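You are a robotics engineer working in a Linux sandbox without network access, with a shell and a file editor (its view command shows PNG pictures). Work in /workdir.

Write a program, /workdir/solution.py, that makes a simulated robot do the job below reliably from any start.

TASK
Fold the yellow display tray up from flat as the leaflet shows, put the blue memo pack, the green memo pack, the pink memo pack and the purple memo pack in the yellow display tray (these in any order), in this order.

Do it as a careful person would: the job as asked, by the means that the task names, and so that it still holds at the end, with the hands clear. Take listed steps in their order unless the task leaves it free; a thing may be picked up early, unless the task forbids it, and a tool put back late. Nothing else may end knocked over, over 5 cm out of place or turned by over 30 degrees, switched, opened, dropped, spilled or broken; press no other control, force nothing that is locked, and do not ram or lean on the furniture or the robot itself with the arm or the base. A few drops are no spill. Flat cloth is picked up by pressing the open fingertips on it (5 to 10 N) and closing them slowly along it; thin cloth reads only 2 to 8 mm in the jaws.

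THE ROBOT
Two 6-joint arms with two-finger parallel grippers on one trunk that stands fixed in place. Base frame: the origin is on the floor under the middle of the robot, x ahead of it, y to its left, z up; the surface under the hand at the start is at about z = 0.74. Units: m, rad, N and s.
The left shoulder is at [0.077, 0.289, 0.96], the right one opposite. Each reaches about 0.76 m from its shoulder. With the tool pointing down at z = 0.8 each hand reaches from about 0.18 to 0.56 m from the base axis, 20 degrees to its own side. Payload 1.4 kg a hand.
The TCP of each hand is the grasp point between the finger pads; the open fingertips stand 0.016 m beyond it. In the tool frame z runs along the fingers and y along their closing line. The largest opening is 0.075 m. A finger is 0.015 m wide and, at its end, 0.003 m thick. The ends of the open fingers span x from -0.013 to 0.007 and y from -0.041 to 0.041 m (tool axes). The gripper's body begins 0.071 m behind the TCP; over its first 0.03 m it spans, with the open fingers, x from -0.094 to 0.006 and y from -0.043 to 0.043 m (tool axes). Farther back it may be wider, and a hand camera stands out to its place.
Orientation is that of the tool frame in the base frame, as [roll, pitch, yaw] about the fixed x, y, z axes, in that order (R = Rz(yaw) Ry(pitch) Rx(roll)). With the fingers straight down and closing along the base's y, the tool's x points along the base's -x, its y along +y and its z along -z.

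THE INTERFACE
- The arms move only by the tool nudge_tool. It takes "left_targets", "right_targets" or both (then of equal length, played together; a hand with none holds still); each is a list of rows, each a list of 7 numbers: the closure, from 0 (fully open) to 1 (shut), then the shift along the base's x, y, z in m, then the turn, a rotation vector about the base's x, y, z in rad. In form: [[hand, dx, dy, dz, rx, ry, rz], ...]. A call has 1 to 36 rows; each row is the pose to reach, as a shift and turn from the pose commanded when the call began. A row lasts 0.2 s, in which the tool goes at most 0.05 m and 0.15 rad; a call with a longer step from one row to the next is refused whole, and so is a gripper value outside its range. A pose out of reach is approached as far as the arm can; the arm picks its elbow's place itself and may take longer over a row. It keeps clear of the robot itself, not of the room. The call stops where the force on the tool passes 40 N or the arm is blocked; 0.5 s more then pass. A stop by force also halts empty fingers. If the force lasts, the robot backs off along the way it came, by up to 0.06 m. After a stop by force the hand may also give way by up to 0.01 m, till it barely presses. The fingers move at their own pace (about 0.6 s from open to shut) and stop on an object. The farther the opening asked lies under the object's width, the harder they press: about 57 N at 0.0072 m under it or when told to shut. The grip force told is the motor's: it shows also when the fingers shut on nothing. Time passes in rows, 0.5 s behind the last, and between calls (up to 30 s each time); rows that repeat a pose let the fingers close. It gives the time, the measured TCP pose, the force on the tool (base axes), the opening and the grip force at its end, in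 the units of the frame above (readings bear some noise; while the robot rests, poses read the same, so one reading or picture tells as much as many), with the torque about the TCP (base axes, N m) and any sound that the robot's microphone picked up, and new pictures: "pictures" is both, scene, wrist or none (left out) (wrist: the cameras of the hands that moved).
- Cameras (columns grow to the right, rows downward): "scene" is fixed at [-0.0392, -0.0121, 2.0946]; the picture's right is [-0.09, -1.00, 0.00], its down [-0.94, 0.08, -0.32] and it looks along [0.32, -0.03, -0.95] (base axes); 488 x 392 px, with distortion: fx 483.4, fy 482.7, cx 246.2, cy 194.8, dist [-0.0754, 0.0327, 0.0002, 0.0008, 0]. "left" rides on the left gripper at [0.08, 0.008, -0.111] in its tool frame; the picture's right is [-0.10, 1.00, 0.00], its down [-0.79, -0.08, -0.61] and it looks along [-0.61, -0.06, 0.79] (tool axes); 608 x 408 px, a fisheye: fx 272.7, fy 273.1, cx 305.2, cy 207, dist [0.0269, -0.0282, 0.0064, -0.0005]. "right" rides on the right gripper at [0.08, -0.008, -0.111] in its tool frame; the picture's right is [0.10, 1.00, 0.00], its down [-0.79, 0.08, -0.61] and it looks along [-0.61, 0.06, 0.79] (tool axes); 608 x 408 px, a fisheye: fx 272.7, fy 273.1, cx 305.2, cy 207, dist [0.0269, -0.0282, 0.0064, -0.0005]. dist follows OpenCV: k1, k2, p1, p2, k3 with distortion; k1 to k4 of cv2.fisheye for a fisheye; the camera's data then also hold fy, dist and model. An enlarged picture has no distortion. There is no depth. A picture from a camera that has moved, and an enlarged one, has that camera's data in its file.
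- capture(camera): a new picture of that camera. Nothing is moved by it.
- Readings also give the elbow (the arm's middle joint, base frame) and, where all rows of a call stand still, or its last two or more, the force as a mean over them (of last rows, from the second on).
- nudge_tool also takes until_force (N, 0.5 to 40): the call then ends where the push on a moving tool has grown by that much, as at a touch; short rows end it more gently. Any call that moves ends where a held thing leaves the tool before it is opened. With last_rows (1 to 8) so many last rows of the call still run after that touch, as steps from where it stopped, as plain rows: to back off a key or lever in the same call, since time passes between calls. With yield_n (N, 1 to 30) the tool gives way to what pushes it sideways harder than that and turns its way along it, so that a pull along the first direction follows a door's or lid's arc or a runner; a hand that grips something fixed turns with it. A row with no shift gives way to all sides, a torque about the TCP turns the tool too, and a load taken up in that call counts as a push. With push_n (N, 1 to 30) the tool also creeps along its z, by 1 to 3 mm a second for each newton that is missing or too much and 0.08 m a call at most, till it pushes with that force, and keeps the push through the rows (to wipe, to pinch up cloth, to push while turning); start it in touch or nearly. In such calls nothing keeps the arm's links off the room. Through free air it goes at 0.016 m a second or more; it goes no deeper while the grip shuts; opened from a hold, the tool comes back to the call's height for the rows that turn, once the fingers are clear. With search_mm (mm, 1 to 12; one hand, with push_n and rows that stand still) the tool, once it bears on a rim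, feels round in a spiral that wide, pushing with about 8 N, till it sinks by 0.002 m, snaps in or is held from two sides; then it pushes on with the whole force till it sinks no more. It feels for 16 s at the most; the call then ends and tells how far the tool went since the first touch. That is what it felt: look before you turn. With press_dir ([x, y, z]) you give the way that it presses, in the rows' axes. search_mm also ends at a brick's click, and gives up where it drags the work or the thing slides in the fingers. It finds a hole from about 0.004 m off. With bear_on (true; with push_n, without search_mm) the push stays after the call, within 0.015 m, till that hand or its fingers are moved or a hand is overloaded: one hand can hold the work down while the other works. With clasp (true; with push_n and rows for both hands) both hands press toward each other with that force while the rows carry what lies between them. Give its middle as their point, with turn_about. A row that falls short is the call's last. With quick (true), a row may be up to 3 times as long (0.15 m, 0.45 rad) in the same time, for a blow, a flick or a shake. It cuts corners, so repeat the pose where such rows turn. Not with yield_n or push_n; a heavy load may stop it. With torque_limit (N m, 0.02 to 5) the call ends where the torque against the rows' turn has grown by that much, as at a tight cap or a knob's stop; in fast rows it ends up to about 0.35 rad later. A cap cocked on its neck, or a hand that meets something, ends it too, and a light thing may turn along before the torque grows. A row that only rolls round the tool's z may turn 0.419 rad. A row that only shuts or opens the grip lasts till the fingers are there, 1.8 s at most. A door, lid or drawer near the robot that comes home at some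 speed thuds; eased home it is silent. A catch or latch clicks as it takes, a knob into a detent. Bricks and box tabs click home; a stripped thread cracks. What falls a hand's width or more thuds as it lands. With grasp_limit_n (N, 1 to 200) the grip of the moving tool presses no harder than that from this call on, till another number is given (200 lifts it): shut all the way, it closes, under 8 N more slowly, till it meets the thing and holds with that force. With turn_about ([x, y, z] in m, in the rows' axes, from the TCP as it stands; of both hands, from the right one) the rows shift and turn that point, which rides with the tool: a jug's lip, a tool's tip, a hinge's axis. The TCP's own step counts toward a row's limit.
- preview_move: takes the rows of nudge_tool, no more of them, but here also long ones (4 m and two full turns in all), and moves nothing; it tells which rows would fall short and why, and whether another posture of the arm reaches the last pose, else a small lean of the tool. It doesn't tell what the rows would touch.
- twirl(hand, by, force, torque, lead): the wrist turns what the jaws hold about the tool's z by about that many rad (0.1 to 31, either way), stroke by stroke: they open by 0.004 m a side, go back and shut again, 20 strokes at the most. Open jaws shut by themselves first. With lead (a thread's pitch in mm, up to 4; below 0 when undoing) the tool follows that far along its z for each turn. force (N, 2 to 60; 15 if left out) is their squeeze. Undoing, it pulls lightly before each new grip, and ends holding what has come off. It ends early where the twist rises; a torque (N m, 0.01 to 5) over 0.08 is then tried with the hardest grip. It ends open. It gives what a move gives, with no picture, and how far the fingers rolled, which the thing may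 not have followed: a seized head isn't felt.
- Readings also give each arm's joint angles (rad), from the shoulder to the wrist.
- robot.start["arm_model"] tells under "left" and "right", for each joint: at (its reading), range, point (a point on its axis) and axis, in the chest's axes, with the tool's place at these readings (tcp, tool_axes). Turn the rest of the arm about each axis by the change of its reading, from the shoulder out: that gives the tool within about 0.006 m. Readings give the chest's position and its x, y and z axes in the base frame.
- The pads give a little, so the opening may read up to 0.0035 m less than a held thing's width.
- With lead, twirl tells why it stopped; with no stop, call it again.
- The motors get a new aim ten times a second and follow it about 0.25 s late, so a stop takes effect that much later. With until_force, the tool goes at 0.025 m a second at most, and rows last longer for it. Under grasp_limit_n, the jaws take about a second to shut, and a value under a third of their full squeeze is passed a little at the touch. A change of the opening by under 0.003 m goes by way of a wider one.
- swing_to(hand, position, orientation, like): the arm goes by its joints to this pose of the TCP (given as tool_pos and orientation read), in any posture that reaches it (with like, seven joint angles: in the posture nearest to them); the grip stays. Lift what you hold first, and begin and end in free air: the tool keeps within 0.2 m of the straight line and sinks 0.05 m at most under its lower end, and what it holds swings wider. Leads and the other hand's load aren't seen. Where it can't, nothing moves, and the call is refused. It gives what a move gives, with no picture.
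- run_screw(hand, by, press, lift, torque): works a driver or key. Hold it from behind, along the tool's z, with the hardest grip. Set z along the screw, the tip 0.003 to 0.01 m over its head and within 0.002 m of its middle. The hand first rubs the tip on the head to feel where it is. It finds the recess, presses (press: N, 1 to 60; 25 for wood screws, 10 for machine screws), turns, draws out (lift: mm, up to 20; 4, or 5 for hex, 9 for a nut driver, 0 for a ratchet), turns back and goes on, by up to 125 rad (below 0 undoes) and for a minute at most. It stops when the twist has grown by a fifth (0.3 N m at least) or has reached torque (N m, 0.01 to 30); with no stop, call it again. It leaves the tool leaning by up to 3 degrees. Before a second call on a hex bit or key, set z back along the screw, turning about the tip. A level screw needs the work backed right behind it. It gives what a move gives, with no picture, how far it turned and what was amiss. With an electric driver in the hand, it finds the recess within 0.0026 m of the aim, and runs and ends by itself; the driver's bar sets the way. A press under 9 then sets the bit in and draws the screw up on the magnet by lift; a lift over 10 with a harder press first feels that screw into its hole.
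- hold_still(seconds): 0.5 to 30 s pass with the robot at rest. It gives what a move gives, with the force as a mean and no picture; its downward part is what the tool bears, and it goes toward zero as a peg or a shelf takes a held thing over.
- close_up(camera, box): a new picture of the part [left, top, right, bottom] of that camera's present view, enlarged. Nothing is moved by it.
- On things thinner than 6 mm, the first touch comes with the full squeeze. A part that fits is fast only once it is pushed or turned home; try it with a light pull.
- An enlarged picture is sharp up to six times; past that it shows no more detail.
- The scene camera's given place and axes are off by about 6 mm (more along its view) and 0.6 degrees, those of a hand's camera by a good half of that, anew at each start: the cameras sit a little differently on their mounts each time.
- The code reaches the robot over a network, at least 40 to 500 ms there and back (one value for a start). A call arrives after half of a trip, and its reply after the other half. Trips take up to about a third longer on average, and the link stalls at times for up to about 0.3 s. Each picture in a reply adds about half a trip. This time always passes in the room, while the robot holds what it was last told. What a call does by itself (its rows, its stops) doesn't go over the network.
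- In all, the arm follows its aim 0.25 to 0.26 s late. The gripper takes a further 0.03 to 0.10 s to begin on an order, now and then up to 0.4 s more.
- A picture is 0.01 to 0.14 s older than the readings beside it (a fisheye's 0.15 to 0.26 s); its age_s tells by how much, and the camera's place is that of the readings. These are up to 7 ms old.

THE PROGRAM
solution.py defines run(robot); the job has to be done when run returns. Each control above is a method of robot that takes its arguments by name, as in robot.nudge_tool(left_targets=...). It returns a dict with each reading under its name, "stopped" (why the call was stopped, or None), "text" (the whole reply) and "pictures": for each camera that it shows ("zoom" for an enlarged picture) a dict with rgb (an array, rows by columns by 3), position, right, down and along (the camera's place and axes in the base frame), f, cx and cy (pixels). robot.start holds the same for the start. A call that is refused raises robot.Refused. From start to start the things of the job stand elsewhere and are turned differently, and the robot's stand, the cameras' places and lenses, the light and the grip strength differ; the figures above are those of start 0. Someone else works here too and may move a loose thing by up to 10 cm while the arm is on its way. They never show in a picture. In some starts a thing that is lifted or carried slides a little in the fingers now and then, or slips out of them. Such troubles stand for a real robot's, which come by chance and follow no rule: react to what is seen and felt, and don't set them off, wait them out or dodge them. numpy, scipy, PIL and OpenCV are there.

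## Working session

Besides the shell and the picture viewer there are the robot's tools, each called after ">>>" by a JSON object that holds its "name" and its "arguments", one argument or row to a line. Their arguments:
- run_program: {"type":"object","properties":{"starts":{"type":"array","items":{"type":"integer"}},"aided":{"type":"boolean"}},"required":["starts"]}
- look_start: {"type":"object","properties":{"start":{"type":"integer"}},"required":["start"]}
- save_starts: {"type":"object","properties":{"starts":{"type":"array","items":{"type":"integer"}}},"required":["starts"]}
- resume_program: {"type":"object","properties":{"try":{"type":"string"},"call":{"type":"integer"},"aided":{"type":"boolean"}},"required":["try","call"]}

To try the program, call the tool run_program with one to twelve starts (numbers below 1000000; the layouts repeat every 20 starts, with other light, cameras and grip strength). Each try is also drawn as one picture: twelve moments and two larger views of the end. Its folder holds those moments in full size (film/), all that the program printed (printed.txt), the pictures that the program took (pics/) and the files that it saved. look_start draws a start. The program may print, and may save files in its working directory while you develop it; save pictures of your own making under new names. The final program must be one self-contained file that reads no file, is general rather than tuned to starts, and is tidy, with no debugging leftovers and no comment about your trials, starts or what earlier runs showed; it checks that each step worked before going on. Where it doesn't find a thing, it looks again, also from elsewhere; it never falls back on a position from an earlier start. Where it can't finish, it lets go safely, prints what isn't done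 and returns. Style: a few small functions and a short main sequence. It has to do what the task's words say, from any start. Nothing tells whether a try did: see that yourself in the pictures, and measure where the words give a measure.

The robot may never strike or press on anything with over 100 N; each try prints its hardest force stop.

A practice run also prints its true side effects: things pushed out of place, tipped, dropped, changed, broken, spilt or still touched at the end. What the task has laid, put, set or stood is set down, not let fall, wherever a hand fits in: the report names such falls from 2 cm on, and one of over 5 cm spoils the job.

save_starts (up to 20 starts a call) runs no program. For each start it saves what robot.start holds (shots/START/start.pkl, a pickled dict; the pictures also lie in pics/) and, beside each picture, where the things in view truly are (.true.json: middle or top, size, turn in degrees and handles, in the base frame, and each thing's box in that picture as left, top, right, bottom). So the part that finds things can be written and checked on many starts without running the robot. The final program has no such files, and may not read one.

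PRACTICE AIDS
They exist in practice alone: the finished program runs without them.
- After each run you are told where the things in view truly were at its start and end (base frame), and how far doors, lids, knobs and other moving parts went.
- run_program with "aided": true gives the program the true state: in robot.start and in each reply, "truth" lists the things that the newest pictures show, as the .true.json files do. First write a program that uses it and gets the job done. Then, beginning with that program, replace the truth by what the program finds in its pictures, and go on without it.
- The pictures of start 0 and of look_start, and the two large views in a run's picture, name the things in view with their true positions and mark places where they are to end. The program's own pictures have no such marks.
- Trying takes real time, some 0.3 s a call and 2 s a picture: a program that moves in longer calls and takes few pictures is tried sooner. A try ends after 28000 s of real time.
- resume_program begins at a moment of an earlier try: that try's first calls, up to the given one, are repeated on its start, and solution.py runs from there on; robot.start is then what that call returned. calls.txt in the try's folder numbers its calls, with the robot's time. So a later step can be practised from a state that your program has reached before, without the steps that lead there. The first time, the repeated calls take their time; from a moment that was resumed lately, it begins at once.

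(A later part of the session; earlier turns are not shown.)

```bash
cd /workdir && wc -l src/*.py && cat src/1_geom.py src/2_arm.py src/3_tray.py
```

```text
   94 src/1_geom.py
  147 src/2_arm.py
  284 src/3_tray.py
  237 src/5_fold.py
  203 src/6_packs.py
  106 src/7_main.py
 1071 total
"""Folds the display tray up from its flat blank and puts the four memo packs in it.

Tray axes: u runs from the front wall to the back wall, v to the left, z up from the table.
Places on the tray are given in mm and degrees, everything else in m and rad.
"""
import re
from collections import namedtuple

import cv2
import numpy as np
from scipy.ndimage import label, map_coordinates
from scipy.spatial.transform import Rotation

TABLE = 0.74
DOWN = np.diag([-1.0, 1.0, -1.0])
UP = np.array([0.0, 0.0, 1.0])
FRONT, BACK, RIGHT, LEFT = -1, 1, -1, 1


class Trouble(Exception):
    """A step did not go as planned."""


def expect(condition, complaint):
    if not condition:
        raise Trouble(complaint)


# ---------------------------------------------------------------- geometry

def mm(*values):
    return np.array(values, float) / 1000


def rot(vector):
    return cv2.Rodrigues(np.array(vector, float))[0]


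def pose(position, axes=np.eye(3)):
    frame = np.eye(4)
    frame[:3, :3], frame[:3, 3] = axes, position
    return frame


def on_table(x, y, turn):
    return pose([x, y, TABLE], rot(UP * turn))


BASE = on_table(0, 0, 0)


def about(point, vector):
    """The turn by a rotation vector about a point."""
    axes = rot(vector)
    return pose(point - axes @ point, axes)


def apply(frame, points):
    return points @ frame[:3, :3].T + frame[:3, 3]


def change(a, b):
    """Shift and rotation vector that lead from frame a to frame b."""
    return np.r_[b[:3, 3] - a[:3, 3], Rotation.from_matrix(b[:3, :3] @ a[:3, :3].T).as_rotvec()]


def between(a, b, share):
    step = change(a, b) * share
    return pose(a[:3, 3] + step[:3], rot(step[3:]) @ a[:3, :3])


def strides(a, b, shift, turn):
    """How many steps of this size lie between two frames."""
    step = change(a, b)
    return max(np.linalg.norm(step[:3]) / shift, np.linalg.norm(step[3:]) / turn)


def unit(vectors):
    return vectors / (np.linalg.norm(vectors, axis=-1, keepdims=True) + 1e-12)


def cos_sin(degrees):
    return np.cos(np.radians(degrees)), np.sin(np.radians(degrees))


def square_axes(columns):
    left, _, right = np.linalg.svd(np.array(columns, float).T)
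    return left @ right


def camera_frame(picture):
    return pose(picture['position'], square_axes([picture[name] for name in ('right', 'down', 'along')]))


# ---------------------------------------------------------------- moving the soft arms

JOINTS = [0, 1, 3, 4, 5, 6]
STIFFNESS = np.array([80, 80, 80, 10, 10, 10.0])
WIDEST = 75
TIP = 16

Key = namedtuple('Key', 'frame opening force')


class Arm:
    """One arm: its kinematics, its readings and what it was last told."""

    def __init__(self, robot, side):
        self.robot, self.side, self.name = robot, side, 'left' if side == LEFT else 'right'
        model, chest = robot.start['arm_model'][self.name], np.array(robot.start['chest position'])
        self.rest, self.limits = np.array(model['at'])[JOINTS], np.array(model['range'])[JOINTS]
        self.points, self.axes = np.array(model['point'])[JOINTS] + chest, unit(np.array(model['axis'])[JOINTS])
        self.tool = pose(model['tcp'] + chest, square_axes(model['tool_axes']))
        self.offset = np.zeros(6)        # true joint angles less the read ones
        self.way = np.zeros(6)           # which way each joint last turned
        self.mount = np.zeros(3)         # true place of the camera less the given one, in tool axes
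        self.droop = np.zeros(6)         # by how much the joints settle short of their aim
        self.other = None                # the other arm
        self.hold = self.source = None   # the keys with which it holds the tray and with which it took a pack
        self.clicks = 0                  # how many the robot has heard
        self.read(robot.start)
        self.key = self.commanded = Key(self.reading, self.width, np.zeros(3))
        self.camera = np.linalg.inv(self.reading) @ camera_frame(robot.start['pictures'][self.name])

    def read(self, reply):
        axes = Rotation.from_euler('xyz', reply[self.name + '_orientation']).as_matrix()
        self.reading = pose(reply[self.name + '_tool_pos'], axes)
        self.joints = self.inverse(self.reading, np.array(reply[self.name + '_joint angles'])[JOINTS])[0]
        self.width = reply[self.name + '_grip_width'] * 1000
        self.clicks += reply.get('text', '').count('click')

    def forward(self, joints):
        """Tool frame and Jacobian at these joint angles."""
        frame, points, axes = np.eye(4), [], []
        for point, axis, angle in zip(self.points, self.axes, joints - self.rest):
            points.append(apply(frame, point))
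            axes.append(frame[:3, :3] @ axis)
            frame = frame @ about(point, axis * angle)
        frame = frame @ self.tool
        return frame, np.hstack([np.cross(axes, frame[:3, 3] - points), axes]).T

    def inverse(self, goal, joints):
        """Joint angles for a tool frame, and whether they reach it."""
        for _ in range(40):
            frame, jacobian = self.forward(joints)
            error = change(frame, goal)
            if np.abs(error).max() < 1e-5:
                return joints, True
            step = np.linalg.solve(jacobian.T @ jacobian + 1e-6 * np.eye(6), jacobian.T @ error)
            joints = np.clip(joints + step * min(1, 0.4 / np.abs(step).max()), *self.limits.T)
        return joints, False

    def frame(self):
        """Where the tool truly is."""
        return self.forward(self.joints + self.offset)[0]

    def commands(self, keys):
        """What to command so that the tool, despite friction and softness, follows the keys."""
        joints = last = self.joints + self.offset
        for key in keys:
            joints = self.inverse(key.frame, joints)[0]
            frame, jacobian = self.forward(joints)
            expect(strides(frame, key.frame, 0.02, 0.2) < 1, 'a pose is out of reach')
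            moving = np.abs(joints - last) > 0.0015
            self.way, last = np.where(moving, np.sign(joints - last), self.way), np.where(moving, joints, last)
            stretch = np.linalg.norm((apply(frame, mm(-44, 0, -220)) - self.points[0])[:2])
            lead = self.way * mm(7, 2 + 62 * stretch, 17, 18, 21, 14) + key.force @ jacobian[:3] / STIFFNESS
            aim = np.clip(joints - self.offset + self.droop + lead, *(self.limits + [0.01, -0.01]).T)
            yield Key(self.forward(aim)[0], key.opening, np.zeros(3))

    def at(self, frame, place, yaw=0, lean=(0, 0), opening=0, force=(0, 0, 0), pad=0):
        """The key that puts the fingertips at a place in a frame.

        All is told as for the right hand and mirrored for the left one. lean tips the hand's body toward +u and
        +v; pad (1 or -1) means the tip of the finger on that side of the tool's y instead of the middle.
        """
        flip = np.array([1, -self.side, 1])
        axes = rot(np.radians([self.side * lean[1], lean[0], 0])) @ rot(UP * np.radians(-self.side * yaw)) @ DOWN
        tool = pose(mm(*place) * flip - axes @ (mm(2, pad * opening / 2, TIP) * flip), axes)
        return Key(frame @ tool, opening, frame[:3, :3] @ (force * flip))


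def fill_in(plans, step, turn):
    """Short, equally many steps from each arm's first key through its other ones."""
    paths = {arm: keys[:1] for arm, keys in plans.items()}
    for keys in list(zip(*plans.values()))[1:]:
        pairs = [(paths[arm][-1], key) for arm, key in zip(plans, keys)]
        count = 1 + int(max(max(strides(a.frame, b.frame, step / 1000, turn), np.linalg.norm(b.force - a.force) / 3,
                                abs(b.opening - a.opening) / 2 / step) for a, b in pairs))
        for path, (a, b) in zip(paths.values(), pairs):
            path += [Key(between(a.frame, b.frame, s), a.opening + (b.opening - a.opening) * s,
                         a.force + (b.force - a.force) * s) for s in np.arange(1, count + 1) / count]
    return {arm: path[1:] for arm, path in paths.items()}


def move(plans, step=25, squeeze=None):
    """Takes one or both arms through their keys, step mm a row: 15 or more in free air. squeeze limits the grip."""
    paths = fill_in({arm: [arm.key] + keys + keys[-1:] * 2 for arm, keys in plans.items()}, step, 0.09)
    aims, jolts = {arm: list(arm.commands(path)) for arm, path in paths.items()}, 0
    while all(aims.values()):
        aims, jolted = play(aims, squeeze)
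        jolts += bool(jolted)
        expect(jolts < 3 and (step < 15 or jolted not in plans), 'a hand ran into something')
    for arm in plans:
        arm.key = plans[arm][-1]
        if step >= 15:
            miss = arm.inverse(arm.key.frame, arm.joints)[0] - arm.joints - arm.offset
            arm.droop = arm.droop + 0.25 * miss.clip(-0.04, 0.04)


def play(aims, squeeze):
    """Sends as many aims as one call takes. Gives back the rest, and the arm that a jolt has stopped, if any."""
    aims = fill_in({arm: [arm.commanded] + keys for arm, keys in aims.items()}, 48, 0.125)
    call = {'grasp_limit_n': squeeze} if squeeze else {}
    for arm, keys in aims.items():
        call[arm.name + '_targets'] = [[float(np.clip(1 - key.opening / WIDEST, 0, 1))]
                                       + change(arm.commanded.frame, key.frame).tolist() for key in keys[:36]]
    reply = arm.robot.nudge_tool(**call)
    arm.read(reply)
    arm.other.read(reply)
    if reply['stopped']:
        aims.setdefault(arm.other, [arm.other.commanded] * len(keys))
    halt = re.search(r'(?:stopped in|the arm can:) row (\d+)', reply['text'])
    played = max(int(halt[1]), 1) if halt else len(keys[:36])
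    for arm, keys in aims.items():
        astray = reply['stopped'] or f'{arm.name} hand out of reach' in reply['text']
        arm.commanded = keys[played - 1]._replace(frame=arm.reading) if astray else keys[played - 1]
    if not halt and not reply['stopped']:
        return {arm: keys[played:] for arm, keys in aims.items()}, None
    jolted = [arm for arm in aims if re.search(arm.name + r' hand\): the (force|held thing)', reply['text'])]
    expect(jolted, reply['stopped'] or 'a pose was out of reach')
    return {arm: keys[max(played - 2, 0):] for arm, keys in aims.items()}, jolted[0]


def grip(arm, opening, squeeze=200):
    """Opens or shuts the fingers where the hand is and tells the width between them."""
    arm.key = arm.key._replace(opening=opening)
    move({arm: [arm.key] * 5}, squeeze=squeeze)
    return arm.width


# ---------------------------------------------------------------- pictures

class View:
    """A new picture from an arm's camera."""

    def __init__(self, arm):
        self.arm, self.lens = arm, arm.robot.capture(camera=arm.name)['pictures'][arm.name]
        arm.joints = arm.inverse(camera_frame(self.lens) @ np.linalg.inv(arm.camera), arm.joints)[0]
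        self.joints, self.in_tool = arm.joints, pose(arm.mount) @ arm.camera
        self.rgb = np.asarray(self.lens['rgb'], np.float32)

    def camera(self, offset=None):
        return self.arm.forward(self.joints + (self.arm.offset if offset is None else offset))[0] @ self.in_tool

    def pixels(self, points, camera=None):
        """Where points of the base frame appear through the fisheye lens."""
        local = apply(np.linalg.inv(self.camera() if camera is None else camera), points)
        angle = np.arctan2(np.linalg.norm(local[..., :2], axis=-1), local[..., 2])
        radius = angle * np.polyval(np.r_[self.lens['dist'][::-1], 1], np.minimum(angle, 1.6) ** 2)
        focal, middle = [self.lens['f'], self.lens['fy']], [self.lens['cx'], self.lens['cy']]
        return unit(local[..., :2]) * radius[..., None] * focal + middle

    def spot(self, pixel, height):
        """The point at a height over the table that appears at this pixel."""
        bearing, camera = (pixel - [self.lens['cx'], self.lens['cy']]) / self.lens['f'], self.camera()
        ray = camera[:3, :3] @ rot([-bearing[1], bearing[0], 0]) @ UP
        return camera[:3, 3] + ray * (TABLE + height - camera[2, 3]) / min(ray[2], -0.01)

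    def colours(self, pixels):
        """Red, green and blue at these pixels; black outside the picture."""
        return [map_coordinates(self.rgb[..., c], [pixels[..., 1], pixels[..., 0]], order=1) for c in range(3)]


def is_card(red, green, blue):
    return (red - blue > 0.35 * (red + blue + 20)) & (red > green) & (green > 0.55 * red)


def is_table(red, green, blue):
    return green - red > 0.08 * (green + red + 10)


def is_ground(red, green, blue):
    """Table, floor or paper: what shows behind the tray, unlike the dark hands in front of it."""
    return is_table(red, green, blue) | (red + blue > 160) & (blue > 0.7 * red)


def filled(shape, outlines):
    """A mask of the pixels within any of the outlines."""
    mask = np.zeros(shape[:2], np.uint8)
    for outline in outlines:
        cv2.fillPoly(mask, [(outline * 16).round().astype(np.int32)], 1, shift=4)
    return mask


def total(weights, outlines):
    mask = filled(weights.shape, outlines)
    return cv2.mean(weights, mask)[0] * cv2.countNonZero(mask)


def climb(score, state, steps):
    """Goes from a state to the nearest peak of score, in ever smaller steps."""
    best = score(state)
    for scale in (1, 1 / 2, 1 / 4, 1 / 8, 1 / 16):
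        while True:
            trials = state + np.vstack([np.diag(steps), -np.diag(steps)]) * scale
            scores = [score(trial) for trial in trials]
            if max(scores) <= best:
                break
            state, best = trials[np.argmax(scores)], max(scores)
    return state


def fingertip(view, guess):
    """The pixel of the grey finger's tip near a guess."""
    grid = guess + np.stack(np.meshgrid(np.arange(-25, 25, 0.25), np.arange(-25, 35, 0.25)), -1)
    colours = view.colours(grid)
    parts = label(cv2.morphologyEx(np.uint8(~is_card(*colours) & ~is_table(*colours)), cv2.MORPH_OPEN, np.ones((9, 9))))[0]
    finger = grid[parts == np.bincount(parts[-1], parts[-1] > 0).argmax()]
    return finger[finger[:, 1] < finger[0, 1] + 3].mean(0)


def find_mount(view):
    """Finds the camera's true place on the hand from where it sees the fingertips."""
    arm = view.arm
    tips = np.array([mm(4.6, side * (arm.width / 2 + 2), 15) for side in (-1, 1)])
    seen = np.array([fingertip(view, guess) for guess in view.pixels(tips, arm.camera)])

    def misfit(mount):
        return 3 * (view.pixels(tips - mount, arm.camera) - seen).ravel()

    mount = np.zeros(3)
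    for _ in range(3):
        mount = robust_step(misfit, mount, np.zeros(3), mm(150, 150, 150), 50)
    if np.abs(misfit(mount)).max() < 3 and np.linalg.norm(mount) < 0.013:
        arm.mount = mount
        view.in_tool = pose(mount) @ arm.camera


# ---------------------------------------------------------------- the tray

THICK = 3
WALL_HINGE, WALL_EDGE, EAR_HINGE, END_HINGE = 99, 147.5, 115.5, 118
FLAP = ('outer', 'top', 'inner')

Panel = namedtuple('Panel', 'parent hinge axis outline')


def blank_panels():
    """The panels of the flat blank by name. Each outline ends where its hinge begins."""
    def panel(parent, hinge, outline, signs):
        outline = np.c_[mm(*outline) * signs, np.full(len(outline), THICK / 2000)]
        hinge = np.r_[mm(*hinge) * signs, THICK / 2000]
        return Panel(parent, hinge, unit(np.cross(hinge, UP)), outline)

    def both_halves(half):
        return half + [(-u, v) for u, v in half[::-1]]

    wall = [(WALL_HINGE, EAR_HINGE), (WALL_EDGE, EAR_HINGE), (WALL_EDGE, -EAR_HINGE), (WALL_HINGE, -EAR_HINGE)]
    ear = [(145, EAR_HINGE), (140.6, 186.5), (130, 210.2), (106.7, 210.2), (102.7, 206.4), (102.7, EAR_HINGE)]
    inner = [(96.4, 174), (93.7, 219.6), (70, 219.6), (68, 223), (38, 223), (36, 219.6)]
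    panels = {'floor': panel(None, (0, 0), both_halves([(WALL_HINGE, -END_HINGE), (WALL_HINGE, END_HINGE)]), 1)}
    for a in (-1, 1):
        panels['wall', a] = panel('floor', (WALL_HINGE, 0), wall, (a, 1))
        for b in (-1, 1):
            panels['ear', a, b] = panel(('wall', a), (0, EAR_HINGE), ear, (a, b))
        panels['outer', a] = panel('floor', (0, END_HINGE), both_halves([(101, END_HINGE), (101, 166)]), (1, a))
        panels['top', a] = panel(('outer', a), (0, 166), both_halves([(96.7, 166), (96.7, 174)]), (1, a))
        panels['inner', a] = panel(('top', a), (0, 174), both_halves(inner), (1, a))
    return panels


def usual_shapes():
    """For each wall, ear and end flap, the angles at which it is likely to stand."""
    flaps = [(0, 0, 0), (22, 0, 0), (46, 0, 0), (40, 25, 0), (50, 57, 0), (50, 52, 38), (50, 30, 60), (90, 90, 90)]
    for a in (-1, 1):
        yield [{('wall', a): angle} for angle in (0, 12, 24, 40, 56, 70, 85)]
        yield from ([{('ear', a, b): angle} for angle in (-15, 0, 20, 45, 83)] for b in (-1, 1))
        yield [{(part, a): angle for part, angle in zip(FLAP, angles)} for angles in flaps]


def rim_points(panel):
    """Points round a panel's outline and the directions that point out of it."""
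    corners, points, outward = panel.outline, [], []
    sense = np.sign(np.cross(corners, np.roll(corners, -1, 0))[:, 2].sum())
    for a, b in zip(corners, np.roll(corners, -1, 0)):
        count = max(1, int(np.linalg.norm(b - a) / 0.005))
        points += [a + (b - a) * s for s in (np.arange(count) + 0.5) / count]
        outward += [sense * unit(np.cross(b - a, UP))] * count
    return np.array(points), np.array(outward)


PANELS = blank_panels()
HINGES = list(PANELS)[1:]
SHAPES = list(usual_shapes())
RIM, RIM_OUT = (np.vstack(part) for part in zip(*map(rim_points, PANELS.values())))
RIM_PANEL = np.concatenate([[i] * len(rim_points(panel)[0]) for i, panel in enumerate(PANELS.values())])


def panel_frames(place, angles):
    """For each panel, the frame that takes it from the flat blank to where it is."""
    frames = {'floor': on_table(*place)}
    for name, angle in zip(HINGES, angles):
        panel = PANELS[name]
        frames[name] = frames[panel.parent] @ about(panel.hinge, panel.axis * np.radians(angle))
    return np.array(list(frames.values()))


def placed(frames, points):
    return np.einsum('nij,nj->ni', frames[:, :3, :3], points) + frames[:, :3, 3]


def by_panel(pixels):
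    return np.split(pixels, np.flatnonzero(np.diff(RIM_PANEL)) + 1)


def silhouette(view, frames):
    """The rim points that should stand out against the ground: their panels, places, pixels and normals."""
    frames, camera = frames[RIM_PANEL], view.camera()
    sight = np.einsum('nij,ni->nj', frames[:, :3, :3], unit(camera[:3, 3] - placed(frames, RIM)))
    cut_shows = (sight * RIM_OUT).sum(1) > 0.6
    points = RIM + np.outer(np.sign(sight[:, 2]) * np.where(cut_shows, -1, 1), UP) * THICK / 2000
    pixels, out, along = (view.pixels(placed(frames, points + shift / 1000), camera)
                          for shift in (0, RIM_OUT, np.cross(UP, RIM_OUT)))
    normals = unit((along - pixels)[:, ::-1] * [1, -1])
    normals *= np.sign((normals * (out - pixels)).sum(1))[:, None]
    covered = filled(view.rgb.shape, by_panel(pixels))
    free = map_coordinates(covered, (pixels + 3 * normals).T[::-1], order=0, cval=1) == 0
    free &= np.abs(sight[:, 2]) > 0.1
    return RIM_PANEL[free], points[free], pixels[free], normals[free]


def card_edges(view, pixels, normals, reach):
    """Looks along each normal for the step from card to ground. Tells where it is found, and at which pixel."""
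    offsets = np.arange(-reach - 4, reach + 4.1, 0.5)
    colours = view.colours(pixels[:, None] + offsets[:, None] * normals[:, None])
    card, ground, yellow = is_card(*colours), is_ground(*colours), colours[0] - colours[2]
    drop = yellow[:, 6:-10] - yellow[:, 10:-6]
    score = np.where(card[:, 2:-14] & (ground[:, 16:] | ground[:, 12:-4]), drop / (colours[0][:, 2:-14] + 20), 0)
    row, best = np.arange(len(pixels)), (score * (1 - 0.5 * np.abs(offsets[8:-8]) / reach)).argmax(1)
    best = best.clip(1, drop.shape[1] - 2)
    before, peak, after = (drop[row, best + k] for k in (-1, 0, 1))
    fine = np.clip(0.5 * (before - after) / (before - 2 * peak + after - 1e-6), -1, 1)
    return score[row, best] > 0.15, pixels + (offsets[8:-8][best] + fine / 2)[:, None] * normals


def robust_step(misfit, state, prior, spread, scale):
    """One Gauss-Newton step on misfit(state), deaf to outliers and held to the prior."""
    errors = misfit(state)
    slopes = np.array([(misfit(state + step) - errors) * 1000 for step in np.diag(spread) / 1000]).T
    step = np.zeros(len(state))
    for width in (4, 2, 1, 1, 1):
        weighted = slopes.T / (1 + ((errors + slopes @ step) / scale / width) ** 2) / (1 + scale) ** 2
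        step = -np.linalg.solve(weighted @ slopes + np.eye(len(state)), weighted @ errors + (state - prior) / spread)
    return state + step * spread


class Tray:
    """Where the tray lies (x, y, turn) and how far each hinge is folded, in degrees."""

    def __init__(self):
        self.place = self.home = np.array([0.35, 0, 0])        # at its home both hands reach all of it
        self.angles = dict.fromkeys(HINGES, 0.0)
        self.locked = set()                                    # the ends whose tabs have clicked

    def frame(self):
        return on_table(*self.place)

    def find(self, views):
        """Searches for the place and the angles at which the tray covers most card and least else."""
        pictures = [np.moveaxis(view.rgb, 2, 0) for view in views]
        weights = [np.float32(np.select([is_card(*rgb), is_ground(*rgb)], [1, -1], -0.15)) for rgb in pictures]

        def cover(place, angles):
            rim = placed(panel_frames(place, angles.values())[RIM_PANEL], RIM)
            surprises = sum(abs(angles[name] - before[1][name]) > 10 for name in HINGES)
            return sum(total(w, by_panel(view.pixels(rim))) for view, w in zip(views, weights)) - 150 * surprises

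        def shift():
            self.place = climb(lambda place: cover(place, self.angles), self.place, [0.04, 0.04, 0.16])

        def refold():
            for shapes in SHAPES:
                best = max((self.angles | shape for shape in shapes), key=lambda angles: cover(self.place, angles))
                if cover(self.place, best) > cover(self.place, self.angles) + 150:
                    self.angles = best

        before, guesses = (self.place, self.angles), []
        for order in ((refold, shift, refold), (shift, refold, shift)):
            self.place, self.angles = before
            for improve in order:
                improve()
            guesses.append((self.place, self.angles))
        self.place, self.angles = max(guesses, key=lambda guess: cover(*guess))
        self.fit(views)
        refold()
        self.fit(views)

    def fit(self, views, reaches=(24, 16, 10, 6, 3, 3)):
        """Fits the tray's place, its angles and the arms' offsets to its outline in the views."""
        count = len(HINGES)
        prior = state = np.concatenate([self.place, list(self.angles.values())] + [v.arm.offset for v in views])
        spread = np.r_[0.006, 0.006, 0.03, [4 if abs(angle) > 3 else 0.2 for angle in self.angles.values()],
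                       [0.01, 0.01, 0.01, 0.02, 0.02, 0.02] * len(views)]
        for reach in reaches:
            marks = []
            for view in views:
                panels, points, pixels, normals = silhouette(view, panel_frames(self.place, self.angles.values()))
                found, edges = card_edges(view, pixels, normals, reach)
                marks.append((view, panels[found], points[found], edges[found], normals[found]))

            def misfit(state):
                frames, offsets = panel_frames(state[:3], state[3:3 + count]), state[3 + count:].reshape(-1, 6)
                return np.concatenate([
                    ((view.pixels(placed(frames[panels], points), view.camera(offset)) - edges) * normals).sum(1)
                    for (view, panels, points, edges, normals), offset in zip(marks, offsets)])

            state = robust_step(misfit, state, prior, spread, reach / 6)
            state[3:3 + count] = state[3:3 + count].clip(max=91)
            self.place, self.angles = state[:3], dict(zip(HINGES, state[3:3 + count]))
            for view, offset in zip(views, state[3 + count:].reshape(-1, 6)):
                view.arm.offset = offset
        return misfit(state)
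```

```bash
cd /workdir && cat src/5_fold.py
```

```text
# ---------------------------------------------------------------- folding

def look(arm, tray):
    """Makes sure that the tray is where it was, and finds the hand's true place over it."""
    view = View(arm)
    tray.fit([view])
    pixels, normals = silhouette(view, panel_frames(tray.place, tray.angles.values()))[2:]
    wrong = is_table(*view.colours(pixels - 8 * normals)) | is_card(*view.colours(pixels + 8 * normals))
    expect(wrong.mean() < 0.3, 'the tray is not where it was')


def survey(arms, tray, opening=0):
    """Looks down on the tray with one hand from the front and one from the back, and finds how it lies."""
    posts = {LEFT: ((330, -170, 170), 60), RIGHT: ((430, -170, 170), 90)}
    move({arm: [above(arm.key), arm.at(BASE, *posts[arm.side], (-5, -5), opening)] for arm in arms})
    views = [View(arm) for arm in arms]
    for view in views if opening else []:
        find_mount(view)
    tray.find(views)


def above(key, height=130):
    """The key straight above another one, at this height at least."""
    return Key(pose(UP * max(0, TABLE + height / 1000 - key.frame[2, 3])) @ key.frame, key.opening, np.zeros(3))


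def let_go(arms):
    """Puts a held pack back, eases off, opens the fingers and lifts both hands clear."""
    for arm in arms:
        off_the_robot = pose(mm(12 if arm.frame()[0, 3] < 0.25 else 0, 0, 0))
        arm.key = Key(off_the_robot @ arm.frame(), arm.commanded.opening, np.zeros(3))
        if arm.source and arm.width > 45:
            move({arm: [above(arm.key), above(arm.source), arm.source._replace(force=-4 * UP)]}, 12)
        arm.source = None
    move({arm: [arm.key] * 2 + [arm.key._replace(opening=min(arm.width + 20, WIDEST))] * 3 for arm in arms}, 12, 200)
    move({arm: [above(arm.key, 100)] for arm in arms}, 12)


def slide_blank(arms, tray):
    """Presses on the blank with both hands and slides it to its home, pulling harder where a hand lags."""
    def key(arm, place, height, press=0):
        return arm.at(on_table(*place), (-20, -100, height), 60, (-10, -15), 0, (0, 0, -press))

    def pulling(arm, keys, most):
        lag = (keys[-1].frame - arm.frame())[:3, 3] * [1, 1, 0]
        return [k._replace(force=arm.key.force + unit(lag) * min(most, 300 * np.linalg.norm(lag))) for k in keys]

    move({arm: [key(arm, tray.place, 40)] for arm in arms})
    for arm in arms:
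        look(arm, tray)
    move({arm: [key(arm, tray.place, 3), key(arm, tray.place, 3, 10)] for arm in arms}, 8)
    for places in (np.linspace(tray.place, tray.home, 5), [tray.home], [tray.home]):
        move({arm: pulling(arm, [key(arm, place, 3) for place in places], 4) for arm in arms}, 8)
    tray.place = tray.home


def hold_floor(arm, tray):
    """Presses the tray's floor on the table."""
    def key(height, press=0):
        return arm.at(tray.frame(), (0, -45, height), 0, (0, -33), 0, (0, 0, -press))

    move({arm: [key(110), key(40)]})
    look(arm, tray)
    move({arm: [key(3), key(3, 20)]}, 10)
    arm.key = arm.hold = arm.key._replace(frame=arm.frame())


def work(arm, keys, step, squeeze=None):
    """Moves a hand while the other one, which holds the tray down, pushes against it."""
    hold = arm.other.hold
    braces = [hold._replace(force=hold.force - key.force.clip(-9, 9) * [0.8, 0.8, key.force[2] > 0]) for key in keys]
    move({arm: keys, arm.other: braces}, step, squeeze)


def lift_wall(arm, tray, wall):
    """Pinches a flat ear across its width and turns it, and the wall with it, off the table."""
    def key(angle, height=0, opening=58, press=0):
        frame = tray.frame() @ about(PANELS['wall', wall].hinge, PANELS['wall', wall].axis * np.radians(angle))
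        middle = np.interp(opening, [37, 45], [122, 125])
        return arm.at(frame, (wall * middle, -185, height), 90, (0, -5), opening, (0, 0, -press))

    top = 50 if wall == FRONT else 60
    move({arm: [key(0, 100), key(0, 35)]})
    look(arm, tray)
    move({arm: [key(0, 12)]}, 10)
    look(arm, tray)
    move({arm: [key(0, 1), key(0, press=5)]}, 5)
    move({arm: [key(0, 0, opening, 5) for opening in np.arange(54.5, 30, -3.5)]}, 5, 30)
    expect(33 < grip(arm, 0, 30) < 41, 'the ear is not between the fingers')
    move({arm: [key(angle, opening=0) for angle in np.linspace(0, top, 10)]}, 8)
    expect(arm.width > 30, 'the ear slipped')
    grip(arm, 50)
    move({arm: [key(top - 5, 15, 50), key(20, 50, 50)]}, 12)
    tray.angles['wall', wall] = 0.55 * (top - 12)


def crank(arm, key, angle, stop, push, most):
    """Takes the hand along an arc, key(angle, push), a little at a time, pushing harder where it lags."""
    angles = np.arange(angle - 10, stop + 10)
    arc = np.array([key(a, 0).frame[:3, 3] for a in angles])
    for _ in range(20):
        before, aim = angle, min(angle + 14, stop + 6)
        work(arm, [key(aim, push)], 8)
        angle = angles[np.linalg.norm(arc - arm.frame()[:3, 3], axis=1).argmin()]
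        if angle >= stop or push == most and angle < before + 4:
            break
        push = np.clip(push + 0.12 * (aim - angle), 0, most)
    return angle


def bend_wall(arm, tray, wall):
    """Pushes a lifted wall as far over as it goes: one of the two stops at upright, the other springs back to it."""
    def key(u, z, push=(0, 0)):
        force = (wall * push[0], 0, push[1])
        return arm.at(tray.frame(), (wall * u, -40, z), 90, (wall * 2, -28), WIDEST, force, -wall)

    def on_edge(angle, push):
        (cos, sin), preload = cos_sin(angle), np.interp(angle, [25, 55, 90], [min(push, 3), -1, 0])
        overlap = np.interp(angle, [45, 80], [14, 9]) * np.array(cos_sin(max(88, angle)))
        u, z = (WALL_HINGE + 48.5 * cos, 2 + 48.5 * sin) - overlap
        return key(u, z, (-push * sin - preload * cos, push * cos - preload * sin))

    move({arm: [key(156, 75), key(156, 40)]}, 15)
    look(arm, tray)
    start = tray.angles['wall', wall]
    work(arm, [key(154, 7), on_edge(start, 0), on_edge(start, 3)], 7)
    angle = crank(arm, on_edge, start, 132, 6, 10)
    if angle > 125:
        work(arm, [on_edge(150, 16 if start < 60 else 22)] * 8 + [on_edge(150, 0), on_edge(125, 0)], 10)
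        tray.angles.update({('ear', wall, end): -12 for end in (RIGHT, LEFT)})
    work(arm, [on_edge(95, 0), key(115, 60), key(115, 100)], 10)
    tray.angles['wall', wall] = 85 if angle > 125 else 56


def hold_wall(arm, tray, wall):
    """Grips a wall upright, sets the tray at its home by it and holds it down."""
    def key(u, height, opening, frame=None, press=0):
        frame = tray.frame() if frame is None else frame
        return arm.at(frame, (wall * u, -62, height), 90, (0, -24), opening, (0, 0, -press))

    def middle():
        return WALL_HINGE + 33 * cos_sin(tray.angles['wall', wall])[0]

    move({arm: [key(middle(), 120, 50), key(middle(), 60, 50)]})
    look(arm, tray)
    move({arm: [key(middle(), 14, 50), key(middle(), 14, 20), key(WALL_HINGE, 17, 0)]}, 6, 200)
    expect(grip(arm, 0) > 0.5, 'the wall is not between the fingers')
    move({arm: [key(WALL_HINGE, 18, 0, on_table(*tray.home)), key(WALL_HINGE, 17, 0, on_table(*tray.home), 10)]}, 8)
    arm.hold = arm.key
    tray.place, tray.angles['wall', wall] = tray.home + (arm.frame() - arm.key.frame)[:3, 3] * [1, 1, 0], 88


def fold_ear(arm, tray, wall):
    """Sweeps an ear round its upright hinge and far over."""
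    def key(angle, height=24, push=0):
        cos, sin = cos_sin(angle)
        place = (wall * (WALL_HINGE - 55 * sin + 7 * cos), -EAR_HINGE - 55 * cos - 7 * sin, height)
        yaw, force = np.clip(wall * (90 - angle), -55, 90), (-wall * push * cos, push * sin, 0)
        lean = np.interp(angle, [-50, -15], [15, 0]), np.interp(angle, [90, 150], [-8, -22])
        return arm.at(tray.frame(), place, yaw, lean if wall == FRONT else (0, -8), 0, force)

    start = tray.angles['ear', wall, arm.side] - 22
    move({arm: [key(start, 100), key(start, 70)]})
    look(arm, tray)
    move({arm: [key(angle) for angle in np.linspace(start, 150, 12)] + [key(152, push=2)] * 5}, 12)
    move({arm: [key(125), key(110, 100)]}, 15)
    tray.angles['ear', wall, arm.side] = 82


def raise_flap(arm, tray, wall):
    """Gets a finger under an end flap, while the other hand tips the tray by its wall, and bends the flap up."""
    def key(radius, angle=0, height=0, push=0):
        cos, sin = cos_sin(angle)
        place = (wall * 50, -END_HINGE - radius * cos, radius * sin + height)
        return arm.at(tray.frame(), place, 0, (0, angle / 4 - 42), 40, (0, push * sin, push * cos), -1)

    helper = arm.other
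    tipped = Key(pose(UP * 0.03) @ helper.hold.frame, 0, np.zeros(3))
    move({arm: [key(118, height=110), key(118, height=35)]})
    look(arm, tray)
    move({arm: [key(118, height=7)], helper: [tipped]}, 8)
    move({arm: [key(90, height=7), key(88, 14)]}, 6)
    work(arm, [key(max(88, 83 + angle / 9), angle, push=1 + angle / 40) for angle in range(20, 101, 10)], 8)
    work(arm, [key(92, angle) for angle in (80, 60, 40)] + [key(125, 35), key(125, 35, 50)], 12)
    tray.angles['outer', arm.side] = 48


def tips(arm, tray):
    """Where the fingertips are on the tray."""
    return 1000 * apply(np.linalg.inv(tray.frame()) @ arm.frame(), mm(0, 0, TIP))


def at_end(arm, tray, inward, z, opening, push=(0, 0), lean=0, pad=0):
    """The key for the middle of an end wall, with the fingers closing across it."""
    return arm.at(tray.frame(), (0, inward - END_HINGE, z), 0, (0, -lean), opening, (0, *push), pad)


def roll_flap(arm, tray):
    """Pushes a raised flap upright and rolls it over the ears with one fingertip, while the other one backs it."""
    def on_face(angle, push=1, back=0, height=0):
        outer = np.interp(angle, [start, start + 105 - bent[0]], [bent[0], 90])
        top = min(angle - max(bent[2], min(angle - outer, 26) / 2), outer + 98)
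        out, z = np.array(cos_sin(np.array([outer, top, angle, angle - 90]))) @ [48, 7, 34, 1.5]
        opening, lean = np.interp(angle, [160, 190, 230], [62, 54, 40]), np.interp(angle, [140, 230], [25, 0])
        cos, sin = cos_sin(min(angle, 180))
        return at_end(arm, tray, -out - back, z + 1.5 + height, opening, (3 * push * sin, 4 * push * cos), lean, 1)

    bent = [tray.angles[part, arm.side] for part in FLAP]
    start = sum(bent)
    move({arm: [above(on_face(start, 0, 25), 140), on_face(start, 0, 25)]}, 15)
    work(arm, [on_face(angle) for angle in np.linspace(start, 225, 14)], 6)
    work(arm, [at_end(arm, tray, 14, 20, 32, (0, -5)), at_end(arm, tray, 10, 16, 24, (0, -4))], 4)
    expect(arm.width < 30, 'the flap did not roll over')


def lock_flap(arm, tray):
    """Squeezes the rolled flap, rocks it in a loose grip till its tabs drop in their slots, and presses them home."""
    def key(inward, z, opening, press=0, lean=0):
        return at_end(arm, tray, inward, z, opening, (0, -press), lean)

    clicks = arm.clicks
    work(arm, [key(12, 10, 29, 5)] * 4 + [key(4, 9, 0, -2)] * 4, 5, 200)
    expect(5 < arm.width < 12, 'the inner wall did not close')
    tray.angles.update({(part, arm.side): 90 for part in FLAP})
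    middle = END_HINGE - abs(tips(arm, tray)[1])
    work(arm, [key(middle, 8, 0, 4, lean) for lean in (0, 0, 0, 0, -2, -4, -6, -6, -4, -2, 0)], 5, 1)
    work(arm, [key(middle, 12, 18), key(middle, 20, 36), key(middle, 66, 36), key(middle, 66, 0)], 8, 200)
    for inward in middle + np.array([2, -2, 6, -6]):
        move({arm: [above(arm.key, 78), key(inward, 62, 0), key(inward, 45, 0)]}, 6)
        if tips(arm, tray)[2] > 48:
            move({arm: [key(inward, 50, 0, 26)] * 4}, 6)
            if arm.clicks > clicks and tips(arm, tray)[2] > 42:
                break
    expect(arm.clicks > clicks, 'the tabs did not click')
    tray.locked.add(arm.side)
```

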